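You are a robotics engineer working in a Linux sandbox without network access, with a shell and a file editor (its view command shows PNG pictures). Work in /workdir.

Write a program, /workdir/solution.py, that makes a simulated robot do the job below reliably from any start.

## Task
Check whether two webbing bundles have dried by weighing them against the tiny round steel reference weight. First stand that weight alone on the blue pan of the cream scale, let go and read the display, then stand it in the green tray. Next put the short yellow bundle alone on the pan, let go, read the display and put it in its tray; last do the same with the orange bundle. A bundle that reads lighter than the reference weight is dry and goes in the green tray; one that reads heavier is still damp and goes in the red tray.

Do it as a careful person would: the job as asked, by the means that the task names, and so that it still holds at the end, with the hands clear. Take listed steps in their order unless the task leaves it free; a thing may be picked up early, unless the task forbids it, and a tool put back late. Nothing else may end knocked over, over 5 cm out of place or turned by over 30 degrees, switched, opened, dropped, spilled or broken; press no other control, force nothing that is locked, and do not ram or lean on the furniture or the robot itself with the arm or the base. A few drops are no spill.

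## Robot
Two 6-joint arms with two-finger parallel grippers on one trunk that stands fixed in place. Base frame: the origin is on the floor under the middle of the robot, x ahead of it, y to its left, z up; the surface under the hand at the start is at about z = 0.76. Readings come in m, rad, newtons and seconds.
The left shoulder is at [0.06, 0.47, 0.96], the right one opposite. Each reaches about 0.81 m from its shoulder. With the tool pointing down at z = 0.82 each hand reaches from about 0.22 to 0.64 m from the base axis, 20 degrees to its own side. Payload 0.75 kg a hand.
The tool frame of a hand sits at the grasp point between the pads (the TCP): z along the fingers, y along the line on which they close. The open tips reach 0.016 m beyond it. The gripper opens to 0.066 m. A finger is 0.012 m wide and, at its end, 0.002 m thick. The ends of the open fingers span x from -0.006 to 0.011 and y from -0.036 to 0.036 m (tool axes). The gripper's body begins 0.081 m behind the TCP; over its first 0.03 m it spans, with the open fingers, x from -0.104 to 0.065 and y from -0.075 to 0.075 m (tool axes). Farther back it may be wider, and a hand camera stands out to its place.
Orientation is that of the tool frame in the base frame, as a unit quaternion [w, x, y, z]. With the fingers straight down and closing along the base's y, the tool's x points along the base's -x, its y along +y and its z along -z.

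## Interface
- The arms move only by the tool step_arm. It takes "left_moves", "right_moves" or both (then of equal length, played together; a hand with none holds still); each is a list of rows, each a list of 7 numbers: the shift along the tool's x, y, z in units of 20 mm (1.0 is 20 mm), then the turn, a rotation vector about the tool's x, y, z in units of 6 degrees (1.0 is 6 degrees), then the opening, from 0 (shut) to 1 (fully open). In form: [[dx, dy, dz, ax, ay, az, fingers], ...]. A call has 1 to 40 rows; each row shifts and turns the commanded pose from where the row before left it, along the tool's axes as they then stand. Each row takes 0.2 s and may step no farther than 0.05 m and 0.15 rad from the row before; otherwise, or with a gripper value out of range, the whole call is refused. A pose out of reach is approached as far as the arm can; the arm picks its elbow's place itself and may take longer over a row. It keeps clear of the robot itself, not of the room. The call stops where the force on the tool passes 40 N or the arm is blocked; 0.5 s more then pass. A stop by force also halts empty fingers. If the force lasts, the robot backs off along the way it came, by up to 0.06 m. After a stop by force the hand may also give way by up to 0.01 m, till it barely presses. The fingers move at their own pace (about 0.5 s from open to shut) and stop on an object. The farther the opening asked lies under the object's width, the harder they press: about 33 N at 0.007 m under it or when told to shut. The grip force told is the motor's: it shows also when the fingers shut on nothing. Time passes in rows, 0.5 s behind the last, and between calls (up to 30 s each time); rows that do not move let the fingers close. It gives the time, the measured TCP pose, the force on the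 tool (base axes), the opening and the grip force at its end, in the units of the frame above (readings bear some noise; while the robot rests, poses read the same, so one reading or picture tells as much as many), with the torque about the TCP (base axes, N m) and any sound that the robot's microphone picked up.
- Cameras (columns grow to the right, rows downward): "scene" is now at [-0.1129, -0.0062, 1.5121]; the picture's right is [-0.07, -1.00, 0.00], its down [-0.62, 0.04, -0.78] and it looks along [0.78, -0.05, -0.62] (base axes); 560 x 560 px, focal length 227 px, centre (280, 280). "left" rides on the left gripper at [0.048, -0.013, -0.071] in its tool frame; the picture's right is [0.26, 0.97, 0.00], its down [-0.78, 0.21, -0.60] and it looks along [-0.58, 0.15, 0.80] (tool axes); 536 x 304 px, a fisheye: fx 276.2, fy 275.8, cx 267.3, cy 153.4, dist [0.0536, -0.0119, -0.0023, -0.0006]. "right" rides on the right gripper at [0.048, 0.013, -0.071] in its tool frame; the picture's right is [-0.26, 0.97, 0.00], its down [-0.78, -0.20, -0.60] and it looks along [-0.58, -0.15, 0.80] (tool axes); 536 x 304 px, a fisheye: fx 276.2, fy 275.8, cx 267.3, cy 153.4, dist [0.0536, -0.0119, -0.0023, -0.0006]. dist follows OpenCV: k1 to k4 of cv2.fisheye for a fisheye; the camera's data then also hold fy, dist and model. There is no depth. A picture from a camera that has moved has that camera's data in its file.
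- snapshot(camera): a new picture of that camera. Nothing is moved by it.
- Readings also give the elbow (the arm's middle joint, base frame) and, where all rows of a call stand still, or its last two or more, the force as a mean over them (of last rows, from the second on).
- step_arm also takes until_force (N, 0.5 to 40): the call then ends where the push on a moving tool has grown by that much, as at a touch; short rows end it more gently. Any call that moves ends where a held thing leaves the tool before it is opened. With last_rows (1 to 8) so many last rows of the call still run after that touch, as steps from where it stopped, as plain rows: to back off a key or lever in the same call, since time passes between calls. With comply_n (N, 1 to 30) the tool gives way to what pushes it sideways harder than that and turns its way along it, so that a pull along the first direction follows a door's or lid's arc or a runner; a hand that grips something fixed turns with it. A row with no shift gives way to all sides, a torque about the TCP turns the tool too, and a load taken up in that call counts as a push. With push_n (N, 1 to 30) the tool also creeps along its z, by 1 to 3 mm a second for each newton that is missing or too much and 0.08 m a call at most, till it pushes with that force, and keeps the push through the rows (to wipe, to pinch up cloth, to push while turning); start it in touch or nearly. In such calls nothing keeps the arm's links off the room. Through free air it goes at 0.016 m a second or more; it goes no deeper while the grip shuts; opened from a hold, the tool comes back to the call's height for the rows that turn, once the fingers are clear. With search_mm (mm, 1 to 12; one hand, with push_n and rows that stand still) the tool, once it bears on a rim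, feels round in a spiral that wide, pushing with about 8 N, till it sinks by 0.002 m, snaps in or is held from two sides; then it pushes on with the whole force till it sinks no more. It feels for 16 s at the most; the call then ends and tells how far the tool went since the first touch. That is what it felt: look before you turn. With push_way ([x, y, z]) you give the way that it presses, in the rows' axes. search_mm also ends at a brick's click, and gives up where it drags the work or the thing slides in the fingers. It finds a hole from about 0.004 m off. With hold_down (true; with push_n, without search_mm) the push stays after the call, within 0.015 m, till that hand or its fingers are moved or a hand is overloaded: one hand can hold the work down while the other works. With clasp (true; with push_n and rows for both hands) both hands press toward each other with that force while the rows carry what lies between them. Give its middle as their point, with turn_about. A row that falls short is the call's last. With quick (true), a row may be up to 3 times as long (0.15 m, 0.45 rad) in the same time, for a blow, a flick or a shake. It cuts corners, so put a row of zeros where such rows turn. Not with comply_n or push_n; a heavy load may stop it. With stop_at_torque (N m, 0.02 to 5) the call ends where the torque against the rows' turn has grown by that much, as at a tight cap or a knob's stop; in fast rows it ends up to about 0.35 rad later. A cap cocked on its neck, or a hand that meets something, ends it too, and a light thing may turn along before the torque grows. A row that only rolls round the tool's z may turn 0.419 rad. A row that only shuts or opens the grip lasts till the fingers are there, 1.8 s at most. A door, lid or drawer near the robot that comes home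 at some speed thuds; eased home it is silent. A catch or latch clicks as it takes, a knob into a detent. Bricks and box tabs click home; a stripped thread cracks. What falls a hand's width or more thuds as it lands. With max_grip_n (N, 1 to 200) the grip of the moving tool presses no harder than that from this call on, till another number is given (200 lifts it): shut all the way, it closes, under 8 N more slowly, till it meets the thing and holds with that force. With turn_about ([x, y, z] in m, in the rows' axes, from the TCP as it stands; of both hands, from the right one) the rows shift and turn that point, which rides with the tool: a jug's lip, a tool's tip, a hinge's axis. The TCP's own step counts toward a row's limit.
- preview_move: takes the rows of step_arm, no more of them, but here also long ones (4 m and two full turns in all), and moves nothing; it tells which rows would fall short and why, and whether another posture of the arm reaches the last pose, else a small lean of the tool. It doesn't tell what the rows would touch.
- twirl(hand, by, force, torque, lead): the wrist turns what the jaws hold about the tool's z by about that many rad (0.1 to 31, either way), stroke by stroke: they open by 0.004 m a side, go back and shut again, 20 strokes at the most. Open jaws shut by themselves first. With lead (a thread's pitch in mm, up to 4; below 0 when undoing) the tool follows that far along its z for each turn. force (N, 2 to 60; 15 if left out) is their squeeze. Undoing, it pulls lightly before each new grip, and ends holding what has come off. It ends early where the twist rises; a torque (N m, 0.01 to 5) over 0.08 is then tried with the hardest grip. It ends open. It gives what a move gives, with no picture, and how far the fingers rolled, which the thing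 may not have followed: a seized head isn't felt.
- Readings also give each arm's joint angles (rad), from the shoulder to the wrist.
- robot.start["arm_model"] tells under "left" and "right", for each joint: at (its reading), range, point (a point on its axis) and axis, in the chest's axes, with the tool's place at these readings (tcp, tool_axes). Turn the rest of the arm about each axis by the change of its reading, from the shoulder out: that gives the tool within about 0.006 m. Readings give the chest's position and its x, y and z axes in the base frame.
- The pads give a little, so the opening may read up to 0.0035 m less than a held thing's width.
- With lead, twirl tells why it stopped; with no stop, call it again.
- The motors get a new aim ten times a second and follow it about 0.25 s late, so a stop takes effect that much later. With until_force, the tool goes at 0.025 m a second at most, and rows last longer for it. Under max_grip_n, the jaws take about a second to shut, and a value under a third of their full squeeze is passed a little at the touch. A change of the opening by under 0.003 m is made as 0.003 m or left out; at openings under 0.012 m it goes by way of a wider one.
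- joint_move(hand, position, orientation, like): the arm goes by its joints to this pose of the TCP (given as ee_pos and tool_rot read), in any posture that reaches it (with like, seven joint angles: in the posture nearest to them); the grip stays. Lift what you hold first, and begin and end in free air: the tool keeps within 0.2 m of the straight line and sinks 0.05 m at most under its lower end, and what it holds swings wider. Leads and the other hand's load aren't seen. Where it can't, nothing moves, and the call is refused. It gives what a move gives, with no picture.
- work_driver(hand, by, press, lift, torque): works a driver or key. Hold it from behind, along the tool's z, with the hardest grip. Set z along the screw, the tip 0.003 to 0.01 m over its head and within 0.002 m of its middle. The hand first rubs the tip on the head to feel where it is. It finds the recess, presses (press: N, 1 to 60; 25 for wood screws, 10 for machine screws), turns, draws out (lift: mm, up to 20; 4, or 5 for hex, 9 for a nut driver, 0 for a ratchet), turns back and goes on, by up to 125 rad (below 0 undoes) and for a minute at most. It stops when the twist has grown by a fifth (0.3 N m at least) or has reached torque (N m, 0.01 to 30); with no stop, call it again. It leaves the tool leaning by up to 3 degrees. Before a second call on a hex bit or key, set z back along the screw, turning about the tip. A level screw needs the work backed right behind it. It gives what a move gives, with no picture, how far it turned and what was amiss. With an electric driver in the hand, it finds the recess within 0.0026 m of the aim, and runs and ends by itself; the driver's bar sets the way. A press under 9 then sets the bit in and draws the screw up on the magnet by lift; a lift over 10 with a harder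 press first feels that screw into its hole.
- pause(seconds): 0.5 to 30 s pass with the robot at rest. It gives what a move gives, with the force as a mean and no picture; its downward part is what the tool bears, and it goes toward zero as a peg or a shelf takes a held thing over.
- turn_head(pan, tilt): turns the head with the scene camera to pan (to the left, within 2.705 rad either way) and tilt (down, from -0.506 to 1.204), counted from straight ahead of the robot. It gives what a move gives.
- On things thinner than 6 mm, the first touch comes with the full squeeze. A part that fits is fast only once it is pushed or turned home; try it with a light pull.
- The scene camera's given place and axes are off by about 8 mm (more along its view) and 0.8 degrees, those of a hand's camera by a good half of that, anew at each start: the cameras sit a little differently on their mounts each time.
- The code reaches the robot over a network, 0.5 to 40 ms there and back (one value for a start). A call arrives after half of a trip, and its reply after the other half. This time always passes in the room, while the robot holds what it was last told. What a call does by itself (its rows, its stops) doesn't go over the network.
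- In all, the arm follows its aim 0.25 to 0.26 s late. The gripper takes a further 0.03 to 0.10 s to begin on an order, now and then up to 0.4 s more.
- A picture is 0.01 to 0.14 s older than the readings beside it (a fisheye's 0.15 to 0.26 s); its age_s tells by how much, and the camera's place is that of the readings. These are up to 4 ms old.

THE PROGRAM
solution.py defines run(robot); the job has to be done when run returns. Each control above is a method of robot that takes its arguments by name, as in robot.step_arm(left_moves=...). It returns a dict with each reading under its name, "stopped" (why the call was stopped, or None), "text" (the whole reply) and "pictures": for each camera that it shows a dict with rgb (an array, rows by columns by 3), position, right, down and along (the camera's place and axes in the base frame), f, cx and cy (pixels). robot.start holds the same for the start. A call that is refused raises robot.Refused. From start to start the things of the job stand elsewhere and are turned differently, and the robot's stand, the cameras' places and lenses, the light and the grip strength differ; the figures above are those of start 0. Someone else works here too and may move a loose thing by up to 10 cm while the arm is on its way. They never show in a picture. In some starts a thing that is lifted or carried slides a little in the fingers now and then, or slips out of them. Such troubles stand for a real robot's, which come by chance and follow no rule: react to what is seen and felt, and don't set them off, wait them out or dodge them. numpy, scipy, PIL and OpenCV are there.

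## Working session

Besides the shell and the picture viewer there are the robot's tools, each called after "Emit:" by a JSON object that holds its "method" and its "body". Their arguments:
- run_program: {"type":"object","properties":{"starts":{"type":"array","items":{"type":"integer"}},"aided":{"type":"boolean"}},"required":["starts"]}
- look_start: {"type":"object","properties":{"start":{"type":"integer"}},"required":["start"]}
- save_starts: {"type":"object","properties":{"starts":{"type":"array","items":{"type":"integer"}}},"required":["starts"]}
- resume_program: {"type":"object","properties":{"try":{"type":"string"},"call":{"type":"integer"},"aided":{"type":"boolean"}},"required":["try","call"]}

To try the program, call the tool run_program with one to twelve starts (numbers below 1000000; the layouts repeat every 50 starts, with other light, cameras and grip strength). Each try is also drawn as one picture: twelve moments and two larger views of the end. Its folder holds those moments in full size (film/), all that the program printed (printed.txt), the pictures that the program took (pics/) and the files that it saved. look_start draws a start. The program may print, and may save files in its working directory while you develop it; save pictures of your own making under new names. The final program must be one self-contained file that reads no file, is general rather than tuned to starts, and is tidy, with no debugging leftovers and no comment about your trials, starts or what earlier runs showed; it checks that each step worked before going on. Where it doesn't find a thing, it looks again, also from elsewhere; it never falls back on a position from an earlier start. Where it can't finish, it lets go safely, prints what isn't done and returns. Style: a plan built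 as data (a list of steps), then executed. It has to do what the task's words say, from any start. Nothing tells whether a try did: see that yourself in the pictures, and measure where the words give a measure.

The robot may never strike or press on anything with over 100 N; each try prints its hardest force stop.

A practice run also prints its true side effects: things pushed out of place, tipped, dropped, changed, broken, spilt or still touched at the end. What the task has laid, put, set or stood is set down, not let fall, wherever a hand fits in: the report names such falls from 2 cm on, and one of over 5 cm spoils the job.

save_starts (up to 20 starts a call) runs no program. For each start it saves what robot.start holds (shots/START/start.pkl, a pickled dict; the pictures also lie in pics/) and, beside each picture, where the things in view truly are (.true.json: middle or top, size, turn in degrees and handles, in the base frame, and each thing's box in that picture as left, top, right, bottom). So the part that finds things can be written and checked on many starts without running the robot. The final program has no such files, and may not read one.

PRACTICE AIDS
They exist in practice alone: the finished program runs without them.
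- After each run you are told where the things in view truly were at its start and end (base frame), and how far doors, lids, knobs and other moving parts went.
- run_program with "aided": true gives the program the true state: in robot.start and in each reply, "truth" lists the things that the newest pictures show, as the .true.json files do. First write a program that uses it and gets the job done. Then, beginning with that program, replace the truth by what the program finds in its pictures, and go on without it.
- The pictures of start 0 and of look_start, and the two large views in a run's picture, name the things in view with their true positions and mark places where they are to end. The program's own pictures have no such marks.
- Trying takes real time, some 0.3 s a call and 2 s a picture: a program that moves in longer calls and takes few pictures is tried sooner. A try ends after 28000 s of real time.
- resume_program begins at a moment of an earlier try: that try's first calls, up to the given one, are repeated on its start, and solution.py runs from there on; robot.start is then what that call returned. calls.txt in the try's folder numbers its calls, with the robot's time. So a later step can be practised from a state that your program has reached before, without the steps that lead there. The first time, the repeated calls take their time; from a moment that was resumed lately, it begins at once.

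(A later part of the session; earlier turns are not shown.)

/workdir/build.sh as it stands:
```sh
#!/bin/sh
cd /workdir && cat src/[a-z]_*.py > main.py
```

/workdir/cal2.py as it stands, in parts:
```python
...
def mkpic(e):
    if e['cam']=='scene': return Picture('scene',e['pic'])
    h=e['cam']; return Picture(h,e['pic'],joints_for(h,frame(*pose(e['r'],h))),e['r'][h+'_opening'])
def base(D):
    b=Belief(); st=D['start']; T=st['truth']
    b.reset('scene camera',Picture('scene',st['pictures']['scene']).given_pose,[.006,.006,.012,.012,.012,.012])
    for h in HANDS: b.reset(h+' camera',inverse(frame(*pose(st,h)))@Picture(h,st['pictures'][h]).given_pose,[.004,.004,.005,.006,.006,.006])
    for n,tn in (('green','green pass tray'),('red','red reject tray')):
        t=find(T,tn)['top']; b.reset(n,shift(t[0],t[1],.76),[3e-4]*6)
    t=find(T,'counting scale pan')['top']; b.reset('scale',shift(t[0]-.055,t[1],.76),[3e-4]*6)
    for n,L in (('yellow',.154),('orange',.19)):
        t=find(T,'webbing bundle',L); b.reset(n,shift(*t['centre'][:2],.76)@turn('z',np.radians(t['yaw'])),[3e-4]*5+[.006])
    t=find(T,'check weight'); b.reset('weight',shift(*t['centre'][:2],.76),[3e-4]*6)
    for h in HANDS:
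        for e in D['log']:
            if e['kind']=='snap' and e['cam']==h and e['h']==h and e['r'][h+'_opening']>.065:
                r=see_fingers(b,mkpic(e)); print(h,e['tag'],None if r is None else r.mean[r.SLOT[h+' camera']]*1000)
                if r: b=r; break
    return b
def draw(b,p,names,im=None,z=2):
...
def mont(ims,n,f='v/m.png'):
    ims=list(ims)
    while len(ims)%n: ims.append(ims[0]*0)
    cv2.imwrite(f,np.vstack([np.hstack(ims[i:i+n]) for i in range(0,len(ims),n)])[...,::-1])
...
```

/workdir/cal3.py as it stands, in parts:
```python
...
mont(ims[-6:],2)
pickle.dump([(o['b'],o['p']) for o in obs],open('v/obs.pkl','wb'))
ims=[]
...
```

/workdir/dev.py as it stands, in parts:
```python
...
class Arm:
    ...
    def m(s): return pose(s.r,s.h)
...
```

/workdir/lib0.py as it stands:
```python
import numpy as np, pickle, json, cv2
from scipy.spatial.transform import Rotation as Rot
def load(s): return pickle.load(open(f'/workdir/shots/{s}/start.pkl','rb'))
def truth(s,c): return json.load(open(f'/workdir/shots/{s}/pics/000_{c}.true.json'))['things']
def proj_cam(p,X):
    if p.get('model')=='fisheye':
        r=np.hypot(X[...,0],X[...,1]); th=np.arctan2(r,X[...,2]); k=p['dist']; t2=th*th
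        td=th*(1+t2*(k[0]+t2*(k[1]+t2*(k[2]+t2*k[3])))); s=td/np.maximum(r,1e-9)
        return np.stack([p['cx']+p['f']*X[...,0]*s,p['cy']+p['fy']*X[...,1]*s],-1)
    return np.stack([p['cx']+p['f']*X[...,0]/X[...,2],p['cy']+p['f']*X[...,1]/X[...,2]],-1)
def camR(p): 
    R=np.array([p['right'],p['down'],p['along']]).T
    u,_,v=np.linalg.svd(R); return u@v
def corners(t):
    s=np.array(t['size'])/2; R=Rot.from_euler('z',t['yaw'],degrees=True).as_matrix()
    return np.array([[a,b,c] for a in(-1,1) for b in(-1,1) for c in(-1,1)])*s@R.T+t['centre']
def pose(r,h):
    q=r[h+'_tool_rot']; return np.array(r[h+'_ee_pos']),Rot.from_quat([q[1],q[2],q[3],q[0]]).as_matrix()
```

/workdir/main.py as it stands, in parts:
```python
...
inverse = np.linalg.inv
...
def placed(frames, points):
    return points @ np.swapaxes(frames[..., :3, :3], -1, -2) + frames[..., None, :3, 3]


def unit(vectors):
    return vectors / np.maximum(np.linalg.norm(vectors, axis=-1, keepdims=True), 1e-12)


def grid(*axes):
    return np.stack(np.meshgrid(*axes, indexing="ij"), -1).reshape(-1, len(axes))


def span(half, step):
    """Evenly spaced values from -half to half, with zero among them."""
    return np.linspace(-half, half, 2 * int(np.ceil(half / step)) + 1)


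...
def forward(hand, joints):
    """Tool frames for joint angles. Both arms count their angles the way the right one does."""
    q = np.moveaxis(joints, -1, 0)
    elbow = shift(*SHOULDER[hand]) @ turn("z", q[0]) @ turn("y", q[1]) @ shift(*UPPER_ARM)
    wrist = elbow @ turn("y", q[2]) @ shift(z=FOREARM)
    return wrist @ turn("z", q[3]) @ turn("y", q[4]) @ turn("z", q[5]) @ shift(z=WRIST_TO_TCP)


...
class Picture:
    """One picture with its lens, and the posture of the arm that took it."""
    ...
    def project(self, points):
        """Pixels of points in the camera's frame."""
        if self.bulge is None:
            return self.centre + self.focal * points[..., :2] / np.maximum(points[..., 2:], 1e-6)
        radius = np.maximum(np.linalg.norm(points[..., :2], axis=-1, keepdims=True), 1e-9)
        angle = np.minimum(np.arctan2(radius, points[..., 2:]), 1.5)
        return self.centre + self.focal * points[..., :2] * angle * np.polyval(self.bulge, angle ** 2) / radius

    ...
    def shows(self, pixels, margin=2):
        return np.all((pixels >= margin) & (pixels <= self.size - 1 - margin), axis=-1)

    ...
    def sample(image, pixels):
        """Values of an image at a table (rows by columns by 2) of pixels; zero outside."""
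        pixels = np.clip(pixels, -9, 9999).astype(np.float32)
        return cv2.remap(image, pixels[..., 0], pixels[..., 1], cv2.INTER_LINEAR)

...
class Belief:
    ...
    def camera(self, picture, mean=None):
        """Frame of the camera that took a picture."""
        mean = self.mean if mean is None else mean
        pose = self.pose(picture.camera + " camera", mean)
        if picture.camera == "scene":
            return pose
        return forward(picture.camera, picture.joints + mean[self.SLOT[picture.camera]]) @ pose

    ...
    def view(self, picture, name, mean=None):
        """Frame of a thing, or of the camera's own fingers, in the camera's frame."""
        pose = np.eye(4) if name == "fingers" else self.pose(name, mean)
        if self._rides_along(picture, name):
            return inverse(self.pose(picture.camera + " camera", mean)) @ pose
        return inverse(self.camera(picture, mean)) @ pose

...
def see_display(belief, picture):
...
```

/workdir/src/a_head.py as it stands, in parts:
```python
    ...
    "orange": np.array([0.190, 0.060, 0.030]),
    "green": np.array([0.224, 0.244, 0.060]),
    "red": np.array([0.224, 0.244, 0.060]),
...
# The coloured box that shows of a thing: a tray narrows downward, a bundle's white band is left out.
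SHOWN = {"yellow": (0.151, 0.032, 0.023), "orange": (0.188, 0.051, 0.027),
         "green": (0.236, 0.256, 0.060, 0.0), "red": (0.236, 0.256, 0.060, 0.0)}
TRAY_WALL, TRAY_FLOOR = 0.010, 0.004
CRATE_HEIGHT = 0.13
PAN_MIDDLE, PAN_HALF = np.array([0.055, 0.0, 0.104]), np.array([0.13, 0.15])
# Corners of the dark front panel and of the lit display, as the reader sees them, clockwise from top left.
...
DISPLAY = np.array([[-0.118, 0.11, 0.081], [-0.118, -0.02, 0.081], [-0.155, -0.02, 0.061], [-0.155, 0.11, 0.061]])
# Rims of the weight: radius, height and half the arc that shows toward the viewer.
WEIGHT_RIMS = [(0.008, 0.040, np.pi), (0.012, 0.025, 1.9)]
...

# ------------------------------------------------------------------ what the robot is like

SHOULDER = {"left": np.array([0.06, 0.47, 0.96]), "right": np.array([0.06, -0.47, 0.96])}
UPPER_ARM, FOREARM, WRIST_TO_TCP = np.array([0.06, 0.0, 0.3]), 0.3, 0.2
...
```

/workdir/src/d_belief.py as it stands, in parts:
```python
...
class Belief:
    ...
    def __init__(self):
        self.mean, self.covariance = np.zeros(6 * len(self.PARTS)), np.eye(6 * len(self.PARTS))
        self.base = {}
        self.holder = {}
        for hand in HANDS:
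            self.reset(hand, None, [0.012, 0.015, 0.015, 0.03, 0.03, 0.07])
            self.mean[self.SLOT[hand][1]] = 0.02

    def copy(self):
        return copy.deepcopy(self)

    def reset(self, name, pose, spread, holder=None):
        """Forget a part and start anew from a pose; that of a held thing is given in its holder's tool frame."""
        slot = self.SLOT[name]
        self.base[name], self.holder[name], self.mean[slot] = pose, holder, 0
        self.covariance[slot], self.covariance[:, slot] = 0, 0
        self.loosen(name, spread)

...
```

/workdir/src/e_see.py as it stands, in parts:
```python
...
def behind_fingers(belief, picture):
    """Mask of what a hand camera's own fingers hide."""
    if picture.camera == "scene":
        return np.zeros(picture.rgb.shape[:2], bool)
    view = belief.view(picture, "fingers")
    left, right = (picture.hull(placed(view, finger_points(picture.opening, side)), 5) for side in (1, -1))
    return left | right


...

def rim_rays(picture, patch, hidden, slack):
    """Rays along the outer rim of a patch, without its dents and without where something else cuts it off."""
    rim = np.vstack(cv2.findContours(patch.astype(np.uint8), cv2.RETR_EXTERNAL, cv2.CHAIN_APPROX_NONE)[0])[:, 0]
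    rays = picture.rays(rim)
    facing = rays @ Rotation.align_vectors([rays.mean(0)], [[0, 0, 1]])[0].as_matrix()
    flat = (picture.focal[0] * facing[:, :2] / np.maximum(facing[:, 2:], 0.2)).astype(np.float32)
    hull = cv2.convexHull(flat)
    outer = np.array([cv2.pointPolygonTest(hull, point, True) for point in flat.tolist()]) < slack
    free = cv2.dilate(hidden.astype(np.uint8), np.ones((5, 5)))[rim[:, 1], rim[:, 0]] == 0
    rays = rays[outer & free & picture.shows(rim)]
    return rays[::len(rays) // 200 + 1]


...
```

View /workdir/v/m.png

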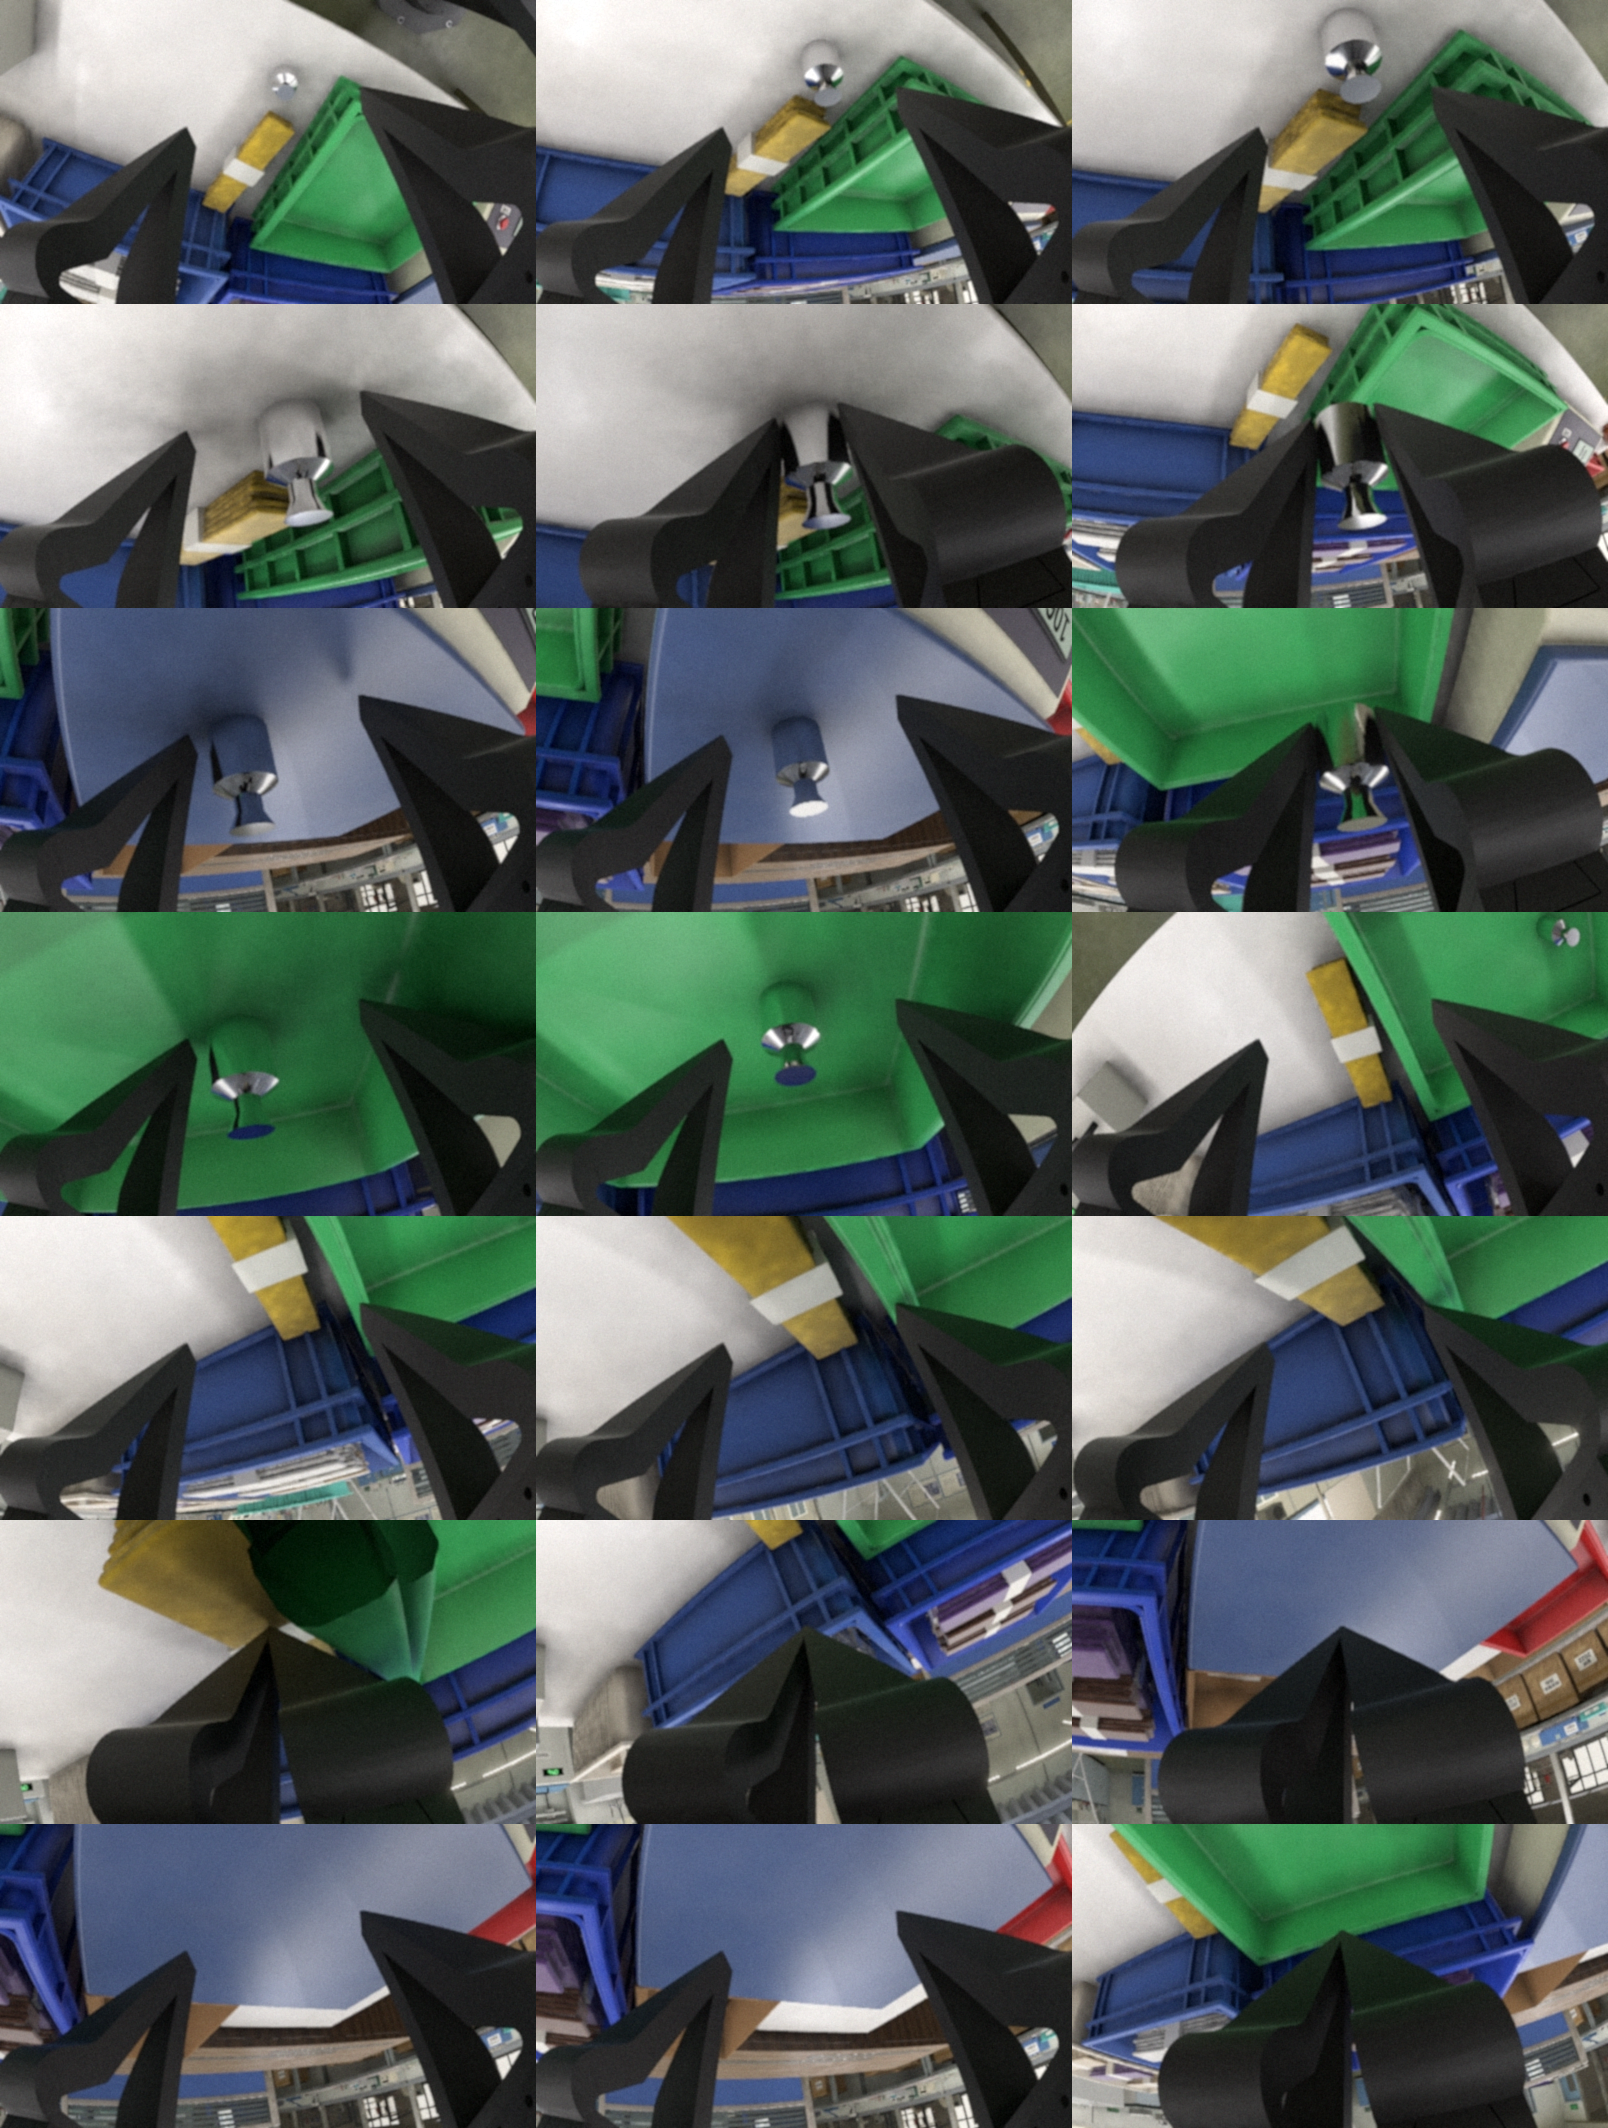

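```bash
cd /workdir && python3 - <<'E'
import re
s=open('src/a_head.py').read()
s=s.replace('''SHOWN = {"yellow": (0.151, 0.032, 0.023), "orange": (0.188, 0.051, 0.027),
         "green": (0.236, 0.256, 0.060, 0.0), "red": (0.236, 0.256, 0.060, 0.0)}''','''SHOWN = {"yellow": (0.153, 0.0325, 0.024, 0.003), "orange": (0.190, 0.053, 0.027, 0.003),
         "green": (0.238, 0.259, 0.060, 0.0015), "red": (0.238, 0.259, 0.060, 0.0015)}''')
s=s.replace("np.array([0.224, 0.244, 0.060])","np.array([0.238, 0.259, 0.060])").replace("TRAY_WALL, TRAY_FLOOR = 0.010, 0.004","TRAY_WALL, TRAY_FLOOR = 0.012, 0.004")
open('src/a_head.py','w').write(s)
s=open('src/d_belief.py').read()
s=s.replace('''            self.reset(hand, None, [0.012, 0.015, 0.015, 0.03, 0.03, 0.07])
            self.mean[self.SLOT[hand][1]] = 0.02
''','''            self.reset(hand, None, [0.025, 0.015, 0.025, 0.045, 0.04, 0.07])
''')
open('src/d_belief.py','w').write(s)
E
./build.sh && python3 cal1.py
```

```text
green True
red True
[-0.0019  0.0027 -0.0097 -0.0062 -0.0096  0.0046]
[(array([[ 1.    ,  0.    ,  0.    ,  0.6986],
       [ 0.    ,  1.    ,  0.    , -0.3262],
       [ 0.    ,  0.    ,  1.    ,  0.76  ],
       [ 0.    ,  0.    ,  0.    ,  1.    ]]), array([0.1183, 0.3469, 0.13  ])), (array([[ 1.    ,  0.    ,  0.    ,  0.6192],
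       [ 0.    ,  1.    ,  0.    , -0.5994],
       [ 0.    ,  0.    ,  1.    ,  0.76  ],
       [ 0.    ,  0.    ,  0.    ,  1.    ]]), array([0.1215, 0.2733, 0.13  ]))] [array([ 0.334 , -0.4866]), array([ 0.4488, -0.4904]), array([0.3221, 0.4314])]
green True
red True
[ 0.0002  0.0013 -0.0093  0.0073 -0.0044  0.0039]
[(array([[ 1.    ,  0.    ,  0.    ,  0.6592],
       [ 0.    ,  1.    ,  0.    , -0.4441],
       [ 0.    ,  0.    ,  1.    ,  0.76  ],
       [ 0.    ,  0.    ,  0.    ,  1.    ]]), array([0.1981, 0.5859, 0.13  ]))] [array([ 0.3478, -0.4511]), array([ 0.73  , -0.5265]), array([ 0.6789, -0.5953])]
```

View /workdir/v/m.png

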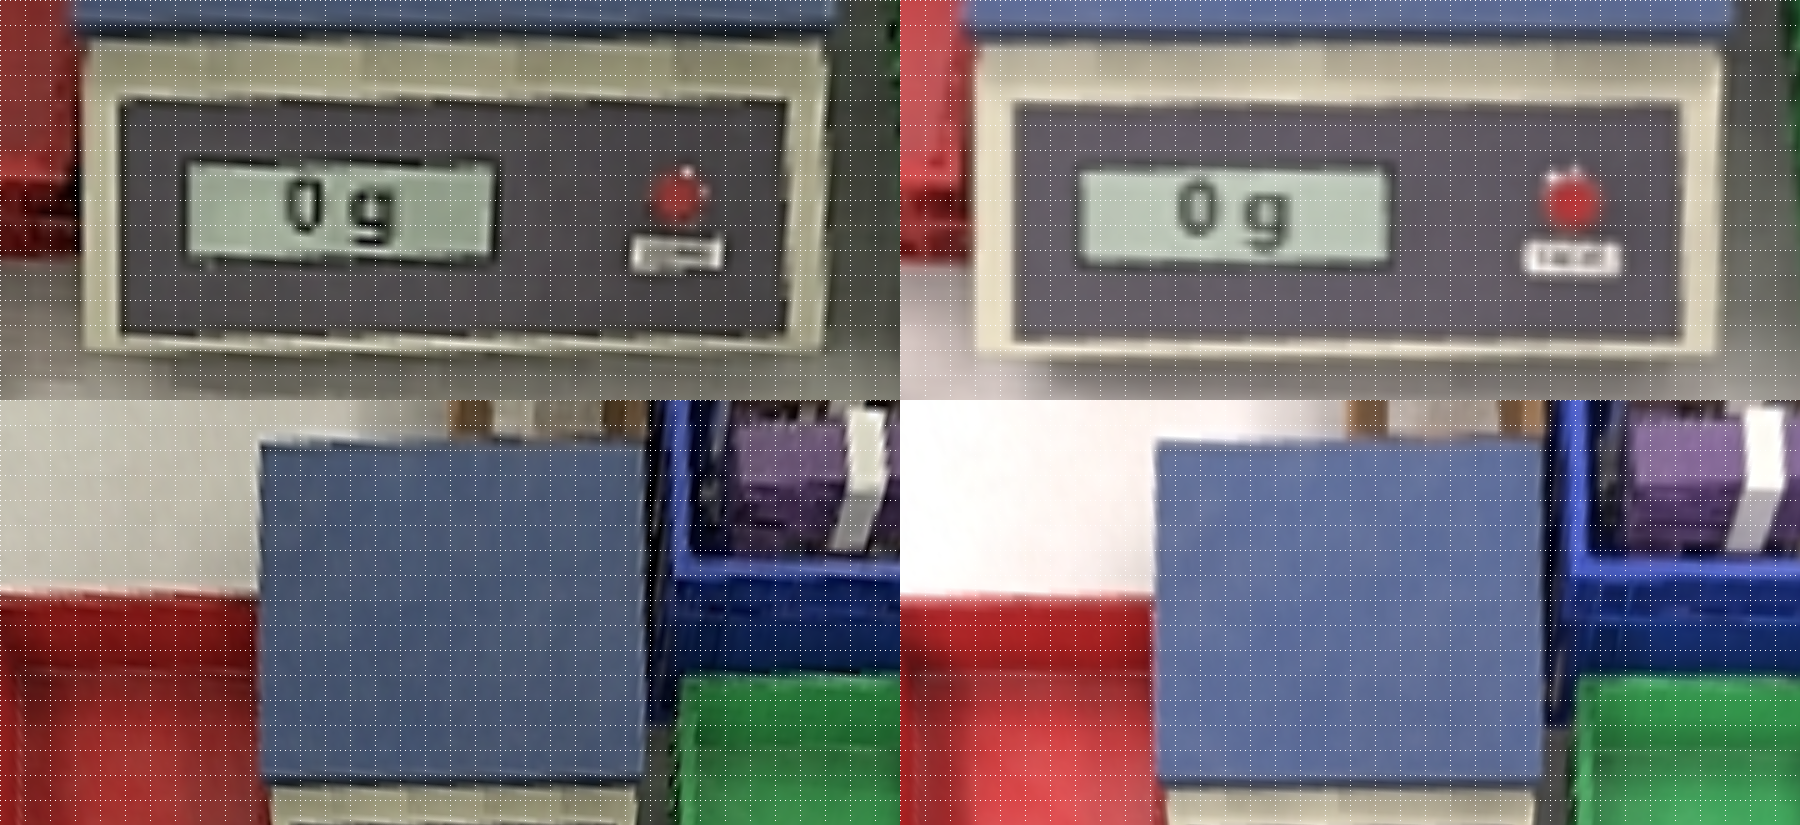

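```bash
cd /workdir && cat > m2.py <<'E'
from cal2 import *
obs=pickle.load(open('v/obs.pkl','rb'))
ims=[]
for i,(b,p) in enumerate(obs):
    if p.camera!='right': continue
    C=b.camera(p); V=inverse(C)
    z,y=np.meshgrid(np.arange(.92,.74,-.001),np.arange(-.35,-.70,-.001),indexing='ij')
    px=p.project(placed(V,np.dstack([0*z+.558,y,z])))
    im=p.sample(p.rgb,px); ok=p.shows(px)[20:60,100:250].mean()
    if ok>.8:
        im=cv2.convertScaleAbs(im,alpha=1.6); im[::20,::4]=255; im[::4,::50]=255
        cv2.putText(im,'%d %.2f %.2f %.2f'%(i,*C[:3,3]),(2,175),0,.45,(255,0,0),1); ims.append(cv2.resize(im,None,fx=1.5,fy=1.5))
print(len(ims)); mont(ims[:15],3)
E
python3 m2.py
```

```text
10
```

View /workdir/v/m.png

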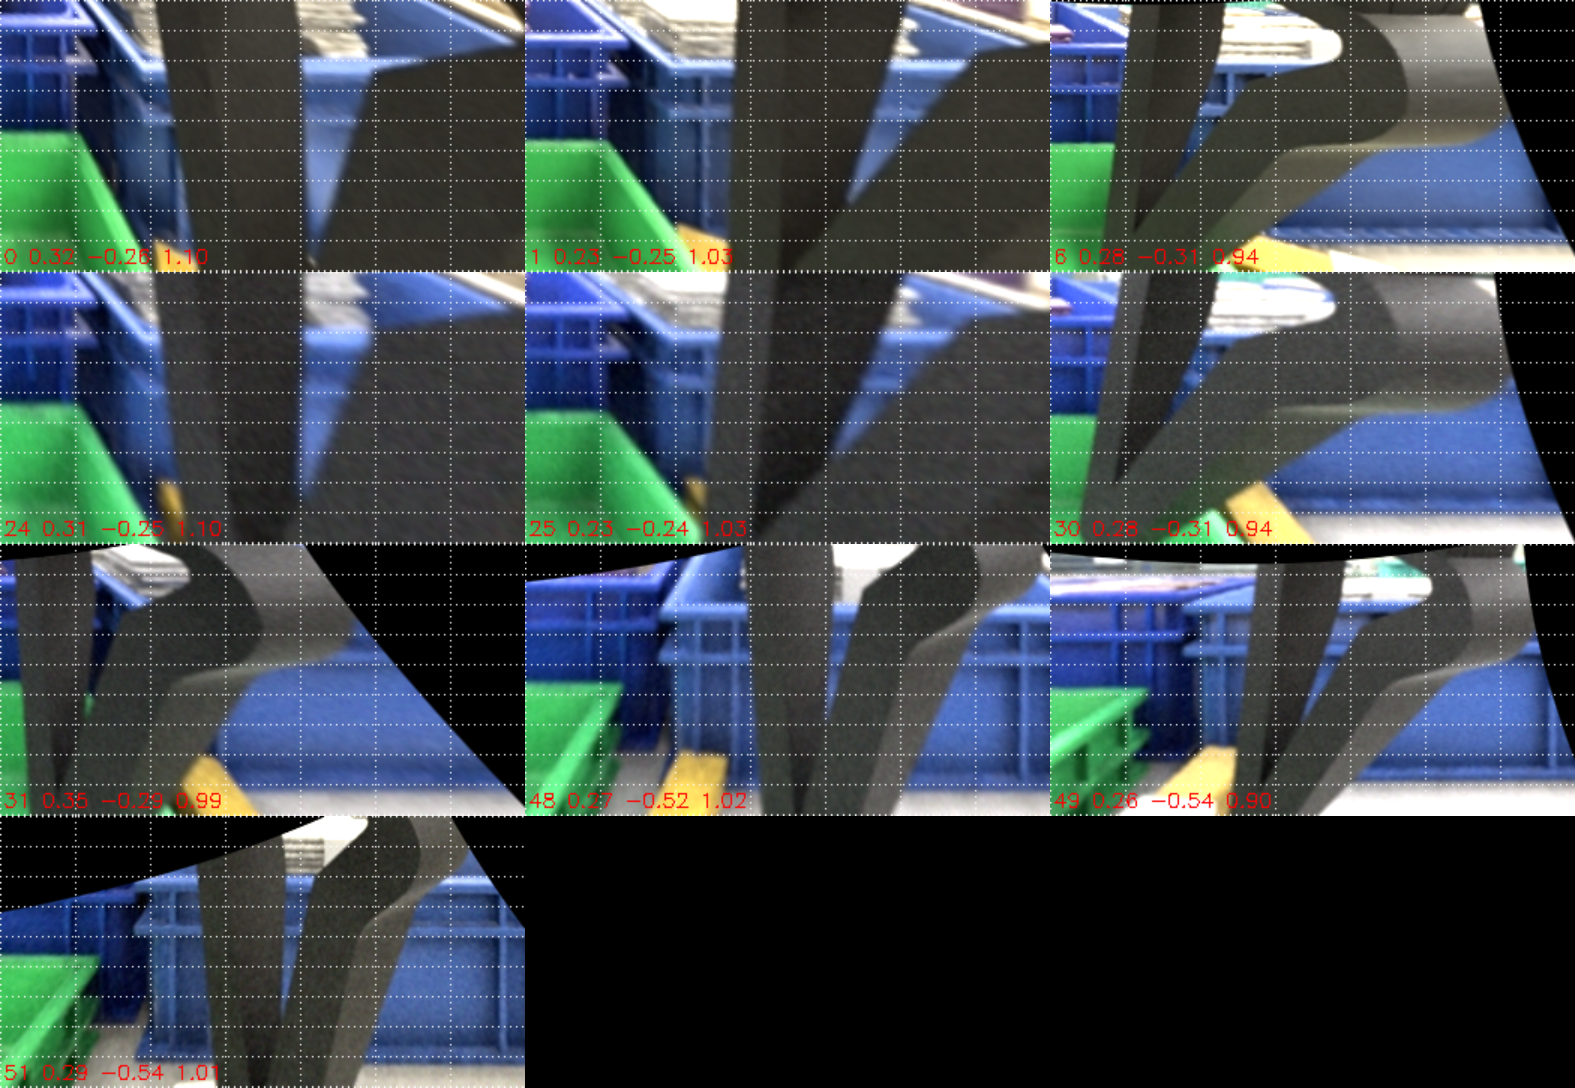

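```bash
cd /workdir && python3 - <<'E'
s=open('src/a_head.py').read()
a=s.index('PANEL ='); b=s.index('# Rims of the weight')
s=s[:a]+'''PANEL = np.array([[-107, 133, 88], [-107, -133, 88], [-189, -133, 43], [-189, 133, 43]]) / 1000
DISPLAY = np.array([[-130, 105, 75.7], [-130, -17, 75.7], [-163, -17, 57.5], [-163, 105, 57.5]]) / 1000
'''+s[b:]
s=s.replace("CRATE_HEIGHT = 0.13","CRATE_HEIGHT = 0.12").replace("np.array([0.13, 0.15])","np.array([0.133, 0.153])")
open('src/a_head.py','w').write(s)
E
./build.sh; cat > m3.py <<'E'
from cal2 import *
ims=[]; out=[]
for run,vals in (('007_start2',[0,750,4,77,1368,1236,1445,1455,1428,1196,1125,1505,1611,1461,1865,1862,1870,2040]),('007_start3',[0,969,105,0,0])):
    D=pickle.load(open(f'runs/{run}/log.pkl','rb')); b0=base(D)
    es=[e for e in D['log'] if e['kind']=='snap' and e['tag']=='disp']
    for e,v in zip(es,vals):
        p=mkpic(e); b=see_display(b0,p)
        if b is None: print('none',v); continue
        u,w=np.meshgrid(np.linspace(-.1,1.1,300),np.linspace(-.2,1.2,110))
        P=DISPLAY[0]+u[...,None]*(DISPLAY[1]-DISPLAY[0])+w[...,None]*(DISPLAY[3]-DISPLAY[0])
        im=p.sample(p.rgb,p.project(placed(b.view(p,'scale'),P))); ims.append(im); out.append((b,p,v))
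    ims.append(cv2.resize(draw(b,p,['scale'])[:220*2,:600*2],(300,110)))
pickle.dump(out,open('v/disp.pkl','wb'))
mont(ims,5); cv2.imwrite('v/n.png',draw(b,p,['scale'])[...,::-1])
E
python3 m3.py
```

```text
left tray [-0.0939 -3.6955  2.0944  0.4699  0.279   1.5464]
right tray [ 0.5621 -2.2189 -4.1787  2.029  -1.7956 -0.2371]
left tray [-0.6822 -1.1604  0.2509  1.3418 -0.4574 -0.9975]
right tray [-2.1585 -2.6961 -1.9783  0.9017 -0.8381 -3.6332]
```

View /workdir/v/m.png

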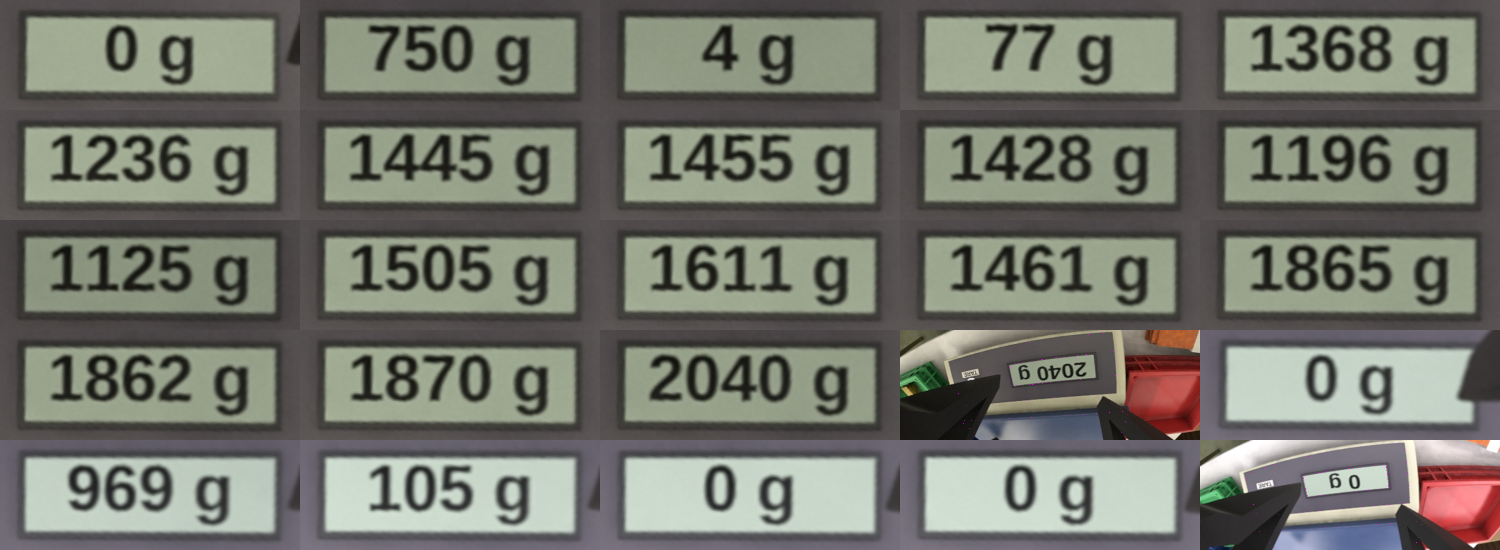

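View /workdir/v/n.png

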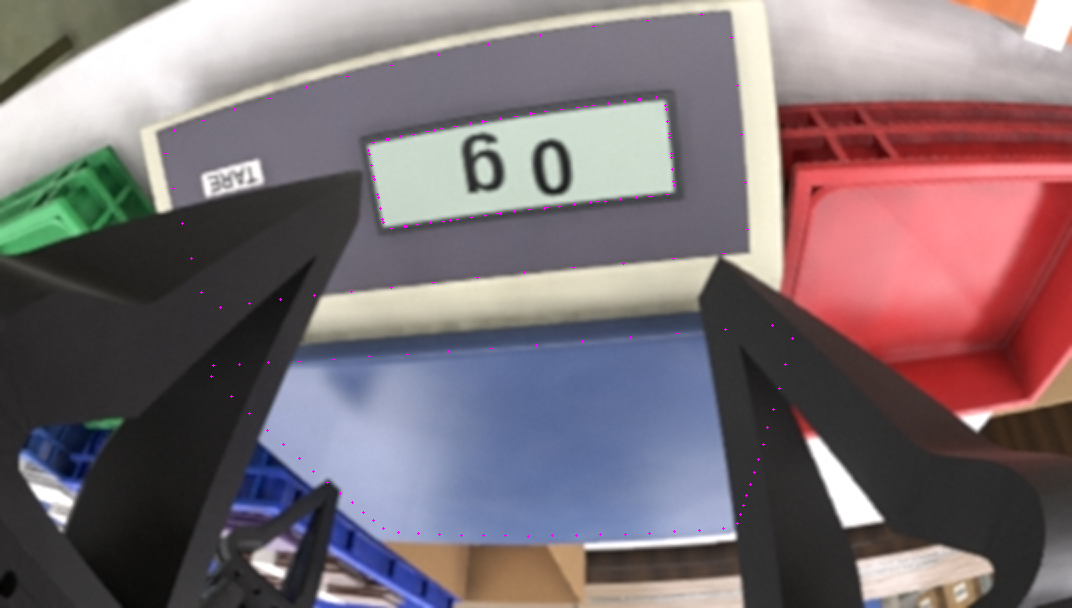

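```bash
cd /workdir && cat > m4.py <<'E'
from cal2 import *
out=pickle.load(open('v/disp.pkl','rb'))
def ink(b,p,u,w):
    u,w=np.meshgrid(u,w); P=DISPLAY[0]+u[...,None]*(DISPLAY[1]-DISPLAY[0])+w[...,None]*(DISPLAY[3]-DISPLAY[0])
    g=p.sample(p.smooth,p.project(placed(b.view(p,'scale'),P))).mean(2); return (np.percentile(g,85)-g)/(np.percentile(g,85)-g.min())
T={k:[] for k in range(10)}
for b,p,v in out:
    n=len(str(v)); u=np.linspace(.04,.96,200); I=ink(b,p,u,np.linspace(.1,.77,13)); on=u[I.max(0)>.5]; print(v,round(on.min(),3),round(on.max(),3),round(on.max()-on.min()-.142*n,3))
    for k,d in enumerate(str(v)):
        T[int(d)].append(ink(b,p,.383-.071*n+.142*(k+(np.arange(10)+.5)/10),np.linspace(.13,.73,12)))
M=[np.mean(T[k],0) for k in range(10)]
for r in range(12): print(' '.join(''.join('#' if x>.62 else '+' if x>.33 else '.' for x in m[r]) for m in M))
E
python3 m4.py
```

```text
0 0.327 0.669 0.2
750 0.179 0.817 0.212
4 0.313 0.669 0.214
77 0.248 0.743 0.211
1368 0.109 0.886 0.209
1236 0.109 0.886 0.209
1445 0.105 0.895 0.223
1455 0.105 0.895 0.223
1428 0.109 0.886 0.209
1196 0.109 0.886 0.209
1125 0.109 0.886 0.209
1505 0.109 0.886 0.209
1611 0.109 0.886 0.209
1461 0.109 0.886 0.209
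1865 0.109 0.886 0.209
1862 0.109 0.886 0.209
1870 0.109 0.886 0.209
2040 0.105 0.886 0.213
0 0.327 0.96 0.491
969 0.179 0.812 0.207
105 0.183 0.812 0.203
0 0.322 0.664 0.2
0 0.322 0.669 0.205
...++#+... ...+++.... ...+##+... ...+#++... .....+#+.. ..+++++++. ...++#+... +#######+. ...+##+... ...++++...
..######+. .+####+... .+######+. .+######+. ....+###.. .+#######. ..######+. +########. .+######+. .+######..
.###..+##. .##+##+... .##+..+##. +##+..###. ...+####.. .+#+...... .+##..+#+. ......+##. .##+..+##. .##+..###.
.##+...##. ....##+... ......+##. ......+##. ...##+##.. .##+...... .##+...... .....+##.. .##+..+##. +##...+##.
.##....##+ ....##+... ......###. .....+##+. ..##..##.. .#######.. .##+++++.. .....##+.. .+##++##+. +##...+##+
.##....##+ ....##+... ....+###.. ...+###+.. .##...##.. .########. +########. ....##+... ..+#####.. .###.+###+
.##....##+ ....##.... ...+##+... ....++##+. +#+...##.. .......##+ +##+..+##+ ...+##.... .##+..+##. .+#######+
.##+...##. ....##.... ..+##+.... ......+##. #########+ .......### .##....##+ ...##+.... +##....##+ ......+##.
.##+..+##. ....##.... .###...... +##...+##+ +#+######+ .++....##+ .##+...##+ ..+##+.... +##....##+ ..+...+##.
.+##++##+. .++####++. +####++++. .###++###. .....+##.. .###++###. .+##++###. ..+##..... .###..###. .###++##+.
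..+####+.. .########. +########. ..#####+.. ......##.. ..+#####.. ..+####+.. ..+##..... ..######.. ..+####...
.......... .......... .......... .......... .......... .......... .......... .......... .......... ..........
```

```bash
cd /workdir && python3 - <<'E'
s=open('src/a_head.py').read()
s=s.replace('''
# ------------------------------------------------------------------ what the robot is like
''','''# The display's digits. Their pitch and the width of the " g" behind them are shares of the display's width.
DIGIT_PITCH, UNIT_WIDTH = 0.142, 0.234
DIGIT_ART = """
...++#+... ...+++.... ...+##+... ...+#++... .....+#+.. ..+++++++. ...++#+... +#######+. ...+##+... ...++++...
..######+. .+####+... .+######+. .+######+. ....+###.. .+#######. ..######+. +########. .+######+. .+######..
.###..+##. .##+##+... .##+..+##. +##+..###. ...+####.. .+#+...... .+##..+#+. ......+##. .##+..+##. .##+..###.
.##+...##. ....##+... ......+##. ......+##. ...##+##.. .##+...... .##+...... .....+##.. .##+..+##. +##...+##.
.##....##+ ....##+... ......###. .....+##+. ..##..##.. .#######.. .##+++++.. .....##+.. .+##++##+. +##...+##+
.##....##+ ....##+... ....+###.. ...+###+.. .##...##.. .########. +########. ....##+... ..+#####.. .###.+###+
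.##....##+ ....##.... ...+##+... ....++##+. +#+...##.. .......##+ +##+..+##+ ...+##.... .##+..+##. .+#######+
.##+...##. ....##.... ..+##+.... ......+##. #########+ .......### .##....##+ ...##+.... +##....##+ ......+##.
.##+..+##. ....##.... .###...... +##...+##+ +#+######+ .++....##+ .##+...##+ ..+##+.... +##....##+ ..+...+##.
.+##++##+. .++####++. +####++++. .###++###. .....+##.. .###++###. .+##++###. ..+##..... .###..###. .###++##+.
..+####+.. .########. +########. ..#####+.. ......##.. ..+#####.. ..+####+.. ..+##..... ..######.. ..+####...
"""

# ------------------------------------------------------------------ what the robot is like
''')
s+='''PINCH = np.array([0.003, 0.0, 0.010])
LONGEST_REACH = 0.598
# How far the command has to lead each joint for it to move, backward and forward.
JOINT_LAG = np.array([[-3, -44, -16, -4, -6, -4], [3.5, -2, 3, 4, 5, 5]]) / 1000
# Spread of the joints' errors at first, and what one radian of travel and one short move add to it.
JOINT_ERROR = np.array([25, 15, 25, 45, 40, 70]) / 1000
JOINT_DRIFT = np.array([25, 20, 25, 40, 40, 45]) / 1000
JOINT_PLAY = np.array([2, 2, 3, 5, 5, 7]) / 1000
'''
open('src/a_head.py','w').write(s)

s=open('src/d_belief.py').read()
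s=s.replace('''            self.reset(hand, None, [0.025, 0.015, 0.025, 0.045, 0.04, 0.07])
''','''            self.reset(hand, None, JOINT_ERROR)
        self.reset("scene camera", np.eye(4), [0.006, 0.006, 0.012, 0.012, 0.012, 0.012])
''')
s=s.replace('''        if picture.camera == "scene":
            return pose
''','''        if picture.camera == "scene":
            return picture.given_pose @ pose
''')
open('src/d_belief.py','w').write(s)

s=open('src/e_see.py').read()
s=s.replace('''def rim_rays(''','''def display_ink(belief, picture, across, down):
    """Darkness of the display, from 0 to 1, on a grid given in shares of its width and height."""
    points = (DISPLAY[0] + across[:, None] * (DISPLAY[1] - DISPLAY[0])
              + down[:, None, None] * (DISPLAY[3] - DISPLAY[0]))
    grey = picture.sample(picture.smooth, picture.project(placed(belief.view(picture, "scale"), points))).mean(2)
    return (grey.max() - grey) / max(np.ptp(grey), 1.0)


def read_display(belief, picture):
    """The grams on the display, or None if they cannot be read with confidence."""
    across, down = np.linspace(0.07, 0.93, 200), np.linspace(0.13, 0.675, 11)
    inked = across[display_ink(belief, picture, across, down).max(0) > 0.55]
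    count = round((np.ptp(inked) + 0.024 - UNIT_WIDTH) / DIGIT_PITCH) if len(inked) else 0
    left, digits = (1 - UNIT_WIDTH - count * DIGIT_PITCH) / 2, ""
    for k in range(count):
        cell = left + DIGIT_PITCH * (k + np.linspace(0.05, 0.95, 10))
        inks = np.array([display_ink(belief, picture, cell + du, down + dv).ravel()
                         for du, dv in grid(span(0.018, 0.006), span(0.05, 0.025))])
        likeness = (unit(inks - inks.mean(1, keepdims=True)) @ DIGITS.T).max(0)
        runner_up, best = np.argsort(likeness)[-2:]
        if likeness[best] < 0.75 or likeness[best] - likeness[runner_up] < 0.02:
            return None
        digits += str(best)
    return int(digits) if digits else None


def digit_shapes():
    rows = [[[".+#".index(mark) for mark in cell] for cell in line.split()] for line in DIGIT_ART.strip().splitlines()]
    shapes = np.array([cv2.GaussianBlur(shape, (0, 0), 0.6).ravel() for shape in np.float64(rows).swapaxes(0, 1)])
    return unit(shapes - shapes.mean(1, keepdims=True))


DIGITS = digit_shapes()


def rim_rays(''')
open('src/e_see.py','w').write(s)
s=open('cal2.py').read()
s=s.replace("    b.reset('scene camera',Picture('scene',st['pictures']['scene']).given_pose,[.006,.006,.012,.012,.012,.012])\n","")
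open('cal2.py','w').write(s)
E
./build.sh; cat > m5.py <<'E'
from cal2 import *
out=pickle.load(open('v/disp.pkl','rb'))
rng=np.random.default_rng(0)
for b,p,v in out:
    res=[]
    for s,n in ((0,0),(1,5),(1.5,8),(2,8)):
        q=copy.copy(p); q.__dict__=dict(p.__dict__); q.__dict__.pop('smooth',None)
        if s: q.rgb=np.clip(cv2.GaussianBlur(p.rgb,(0,0),s)+rng.normal(size=p.rgb.shape)*n,0,255).astype(np.uint8)
        res.append(read_display(b,q))
    print(v,res)
E
python3 m5.py
```

```text
0 [0, 0, 0, 0]
750 [750, 750, 750, 750]
4 [4, 4, 4, 4]
77 [77, 77, 77, 77]
1368 [1368, 1368, 1368, 1368]
1236 [1236, 1236, 1236, 1236]
1445 [1445, 1445, 1445, 1445]
1455 [1455, 1455, 1455, 1455]
1428 [1428, 1428, 1428, 1428]
1196 [1196, 1196, 1196, 1196]
1125 [1125, 1125, 1125, 1125]
1505 [1505, 1505, 1505, 1505]
1611 [1611, 1611, 1611, 1611]
1461 [1461, 1461, 1461, 1461]
1865 [1865, 1865, 1865, 1865]
1862 [1862, 1862, 1862, 1862]
1870 [1870, 1870, 1870, 1870]
2040 [2040, 2040, 2040, 2040]
0 [0, 0, 0, 0]
969 [969, 969, 969, 969]
105 [105, 105, 105, 105]
0 [0, 0, 0, 0]
0 [0, 0, 0, 0]
```

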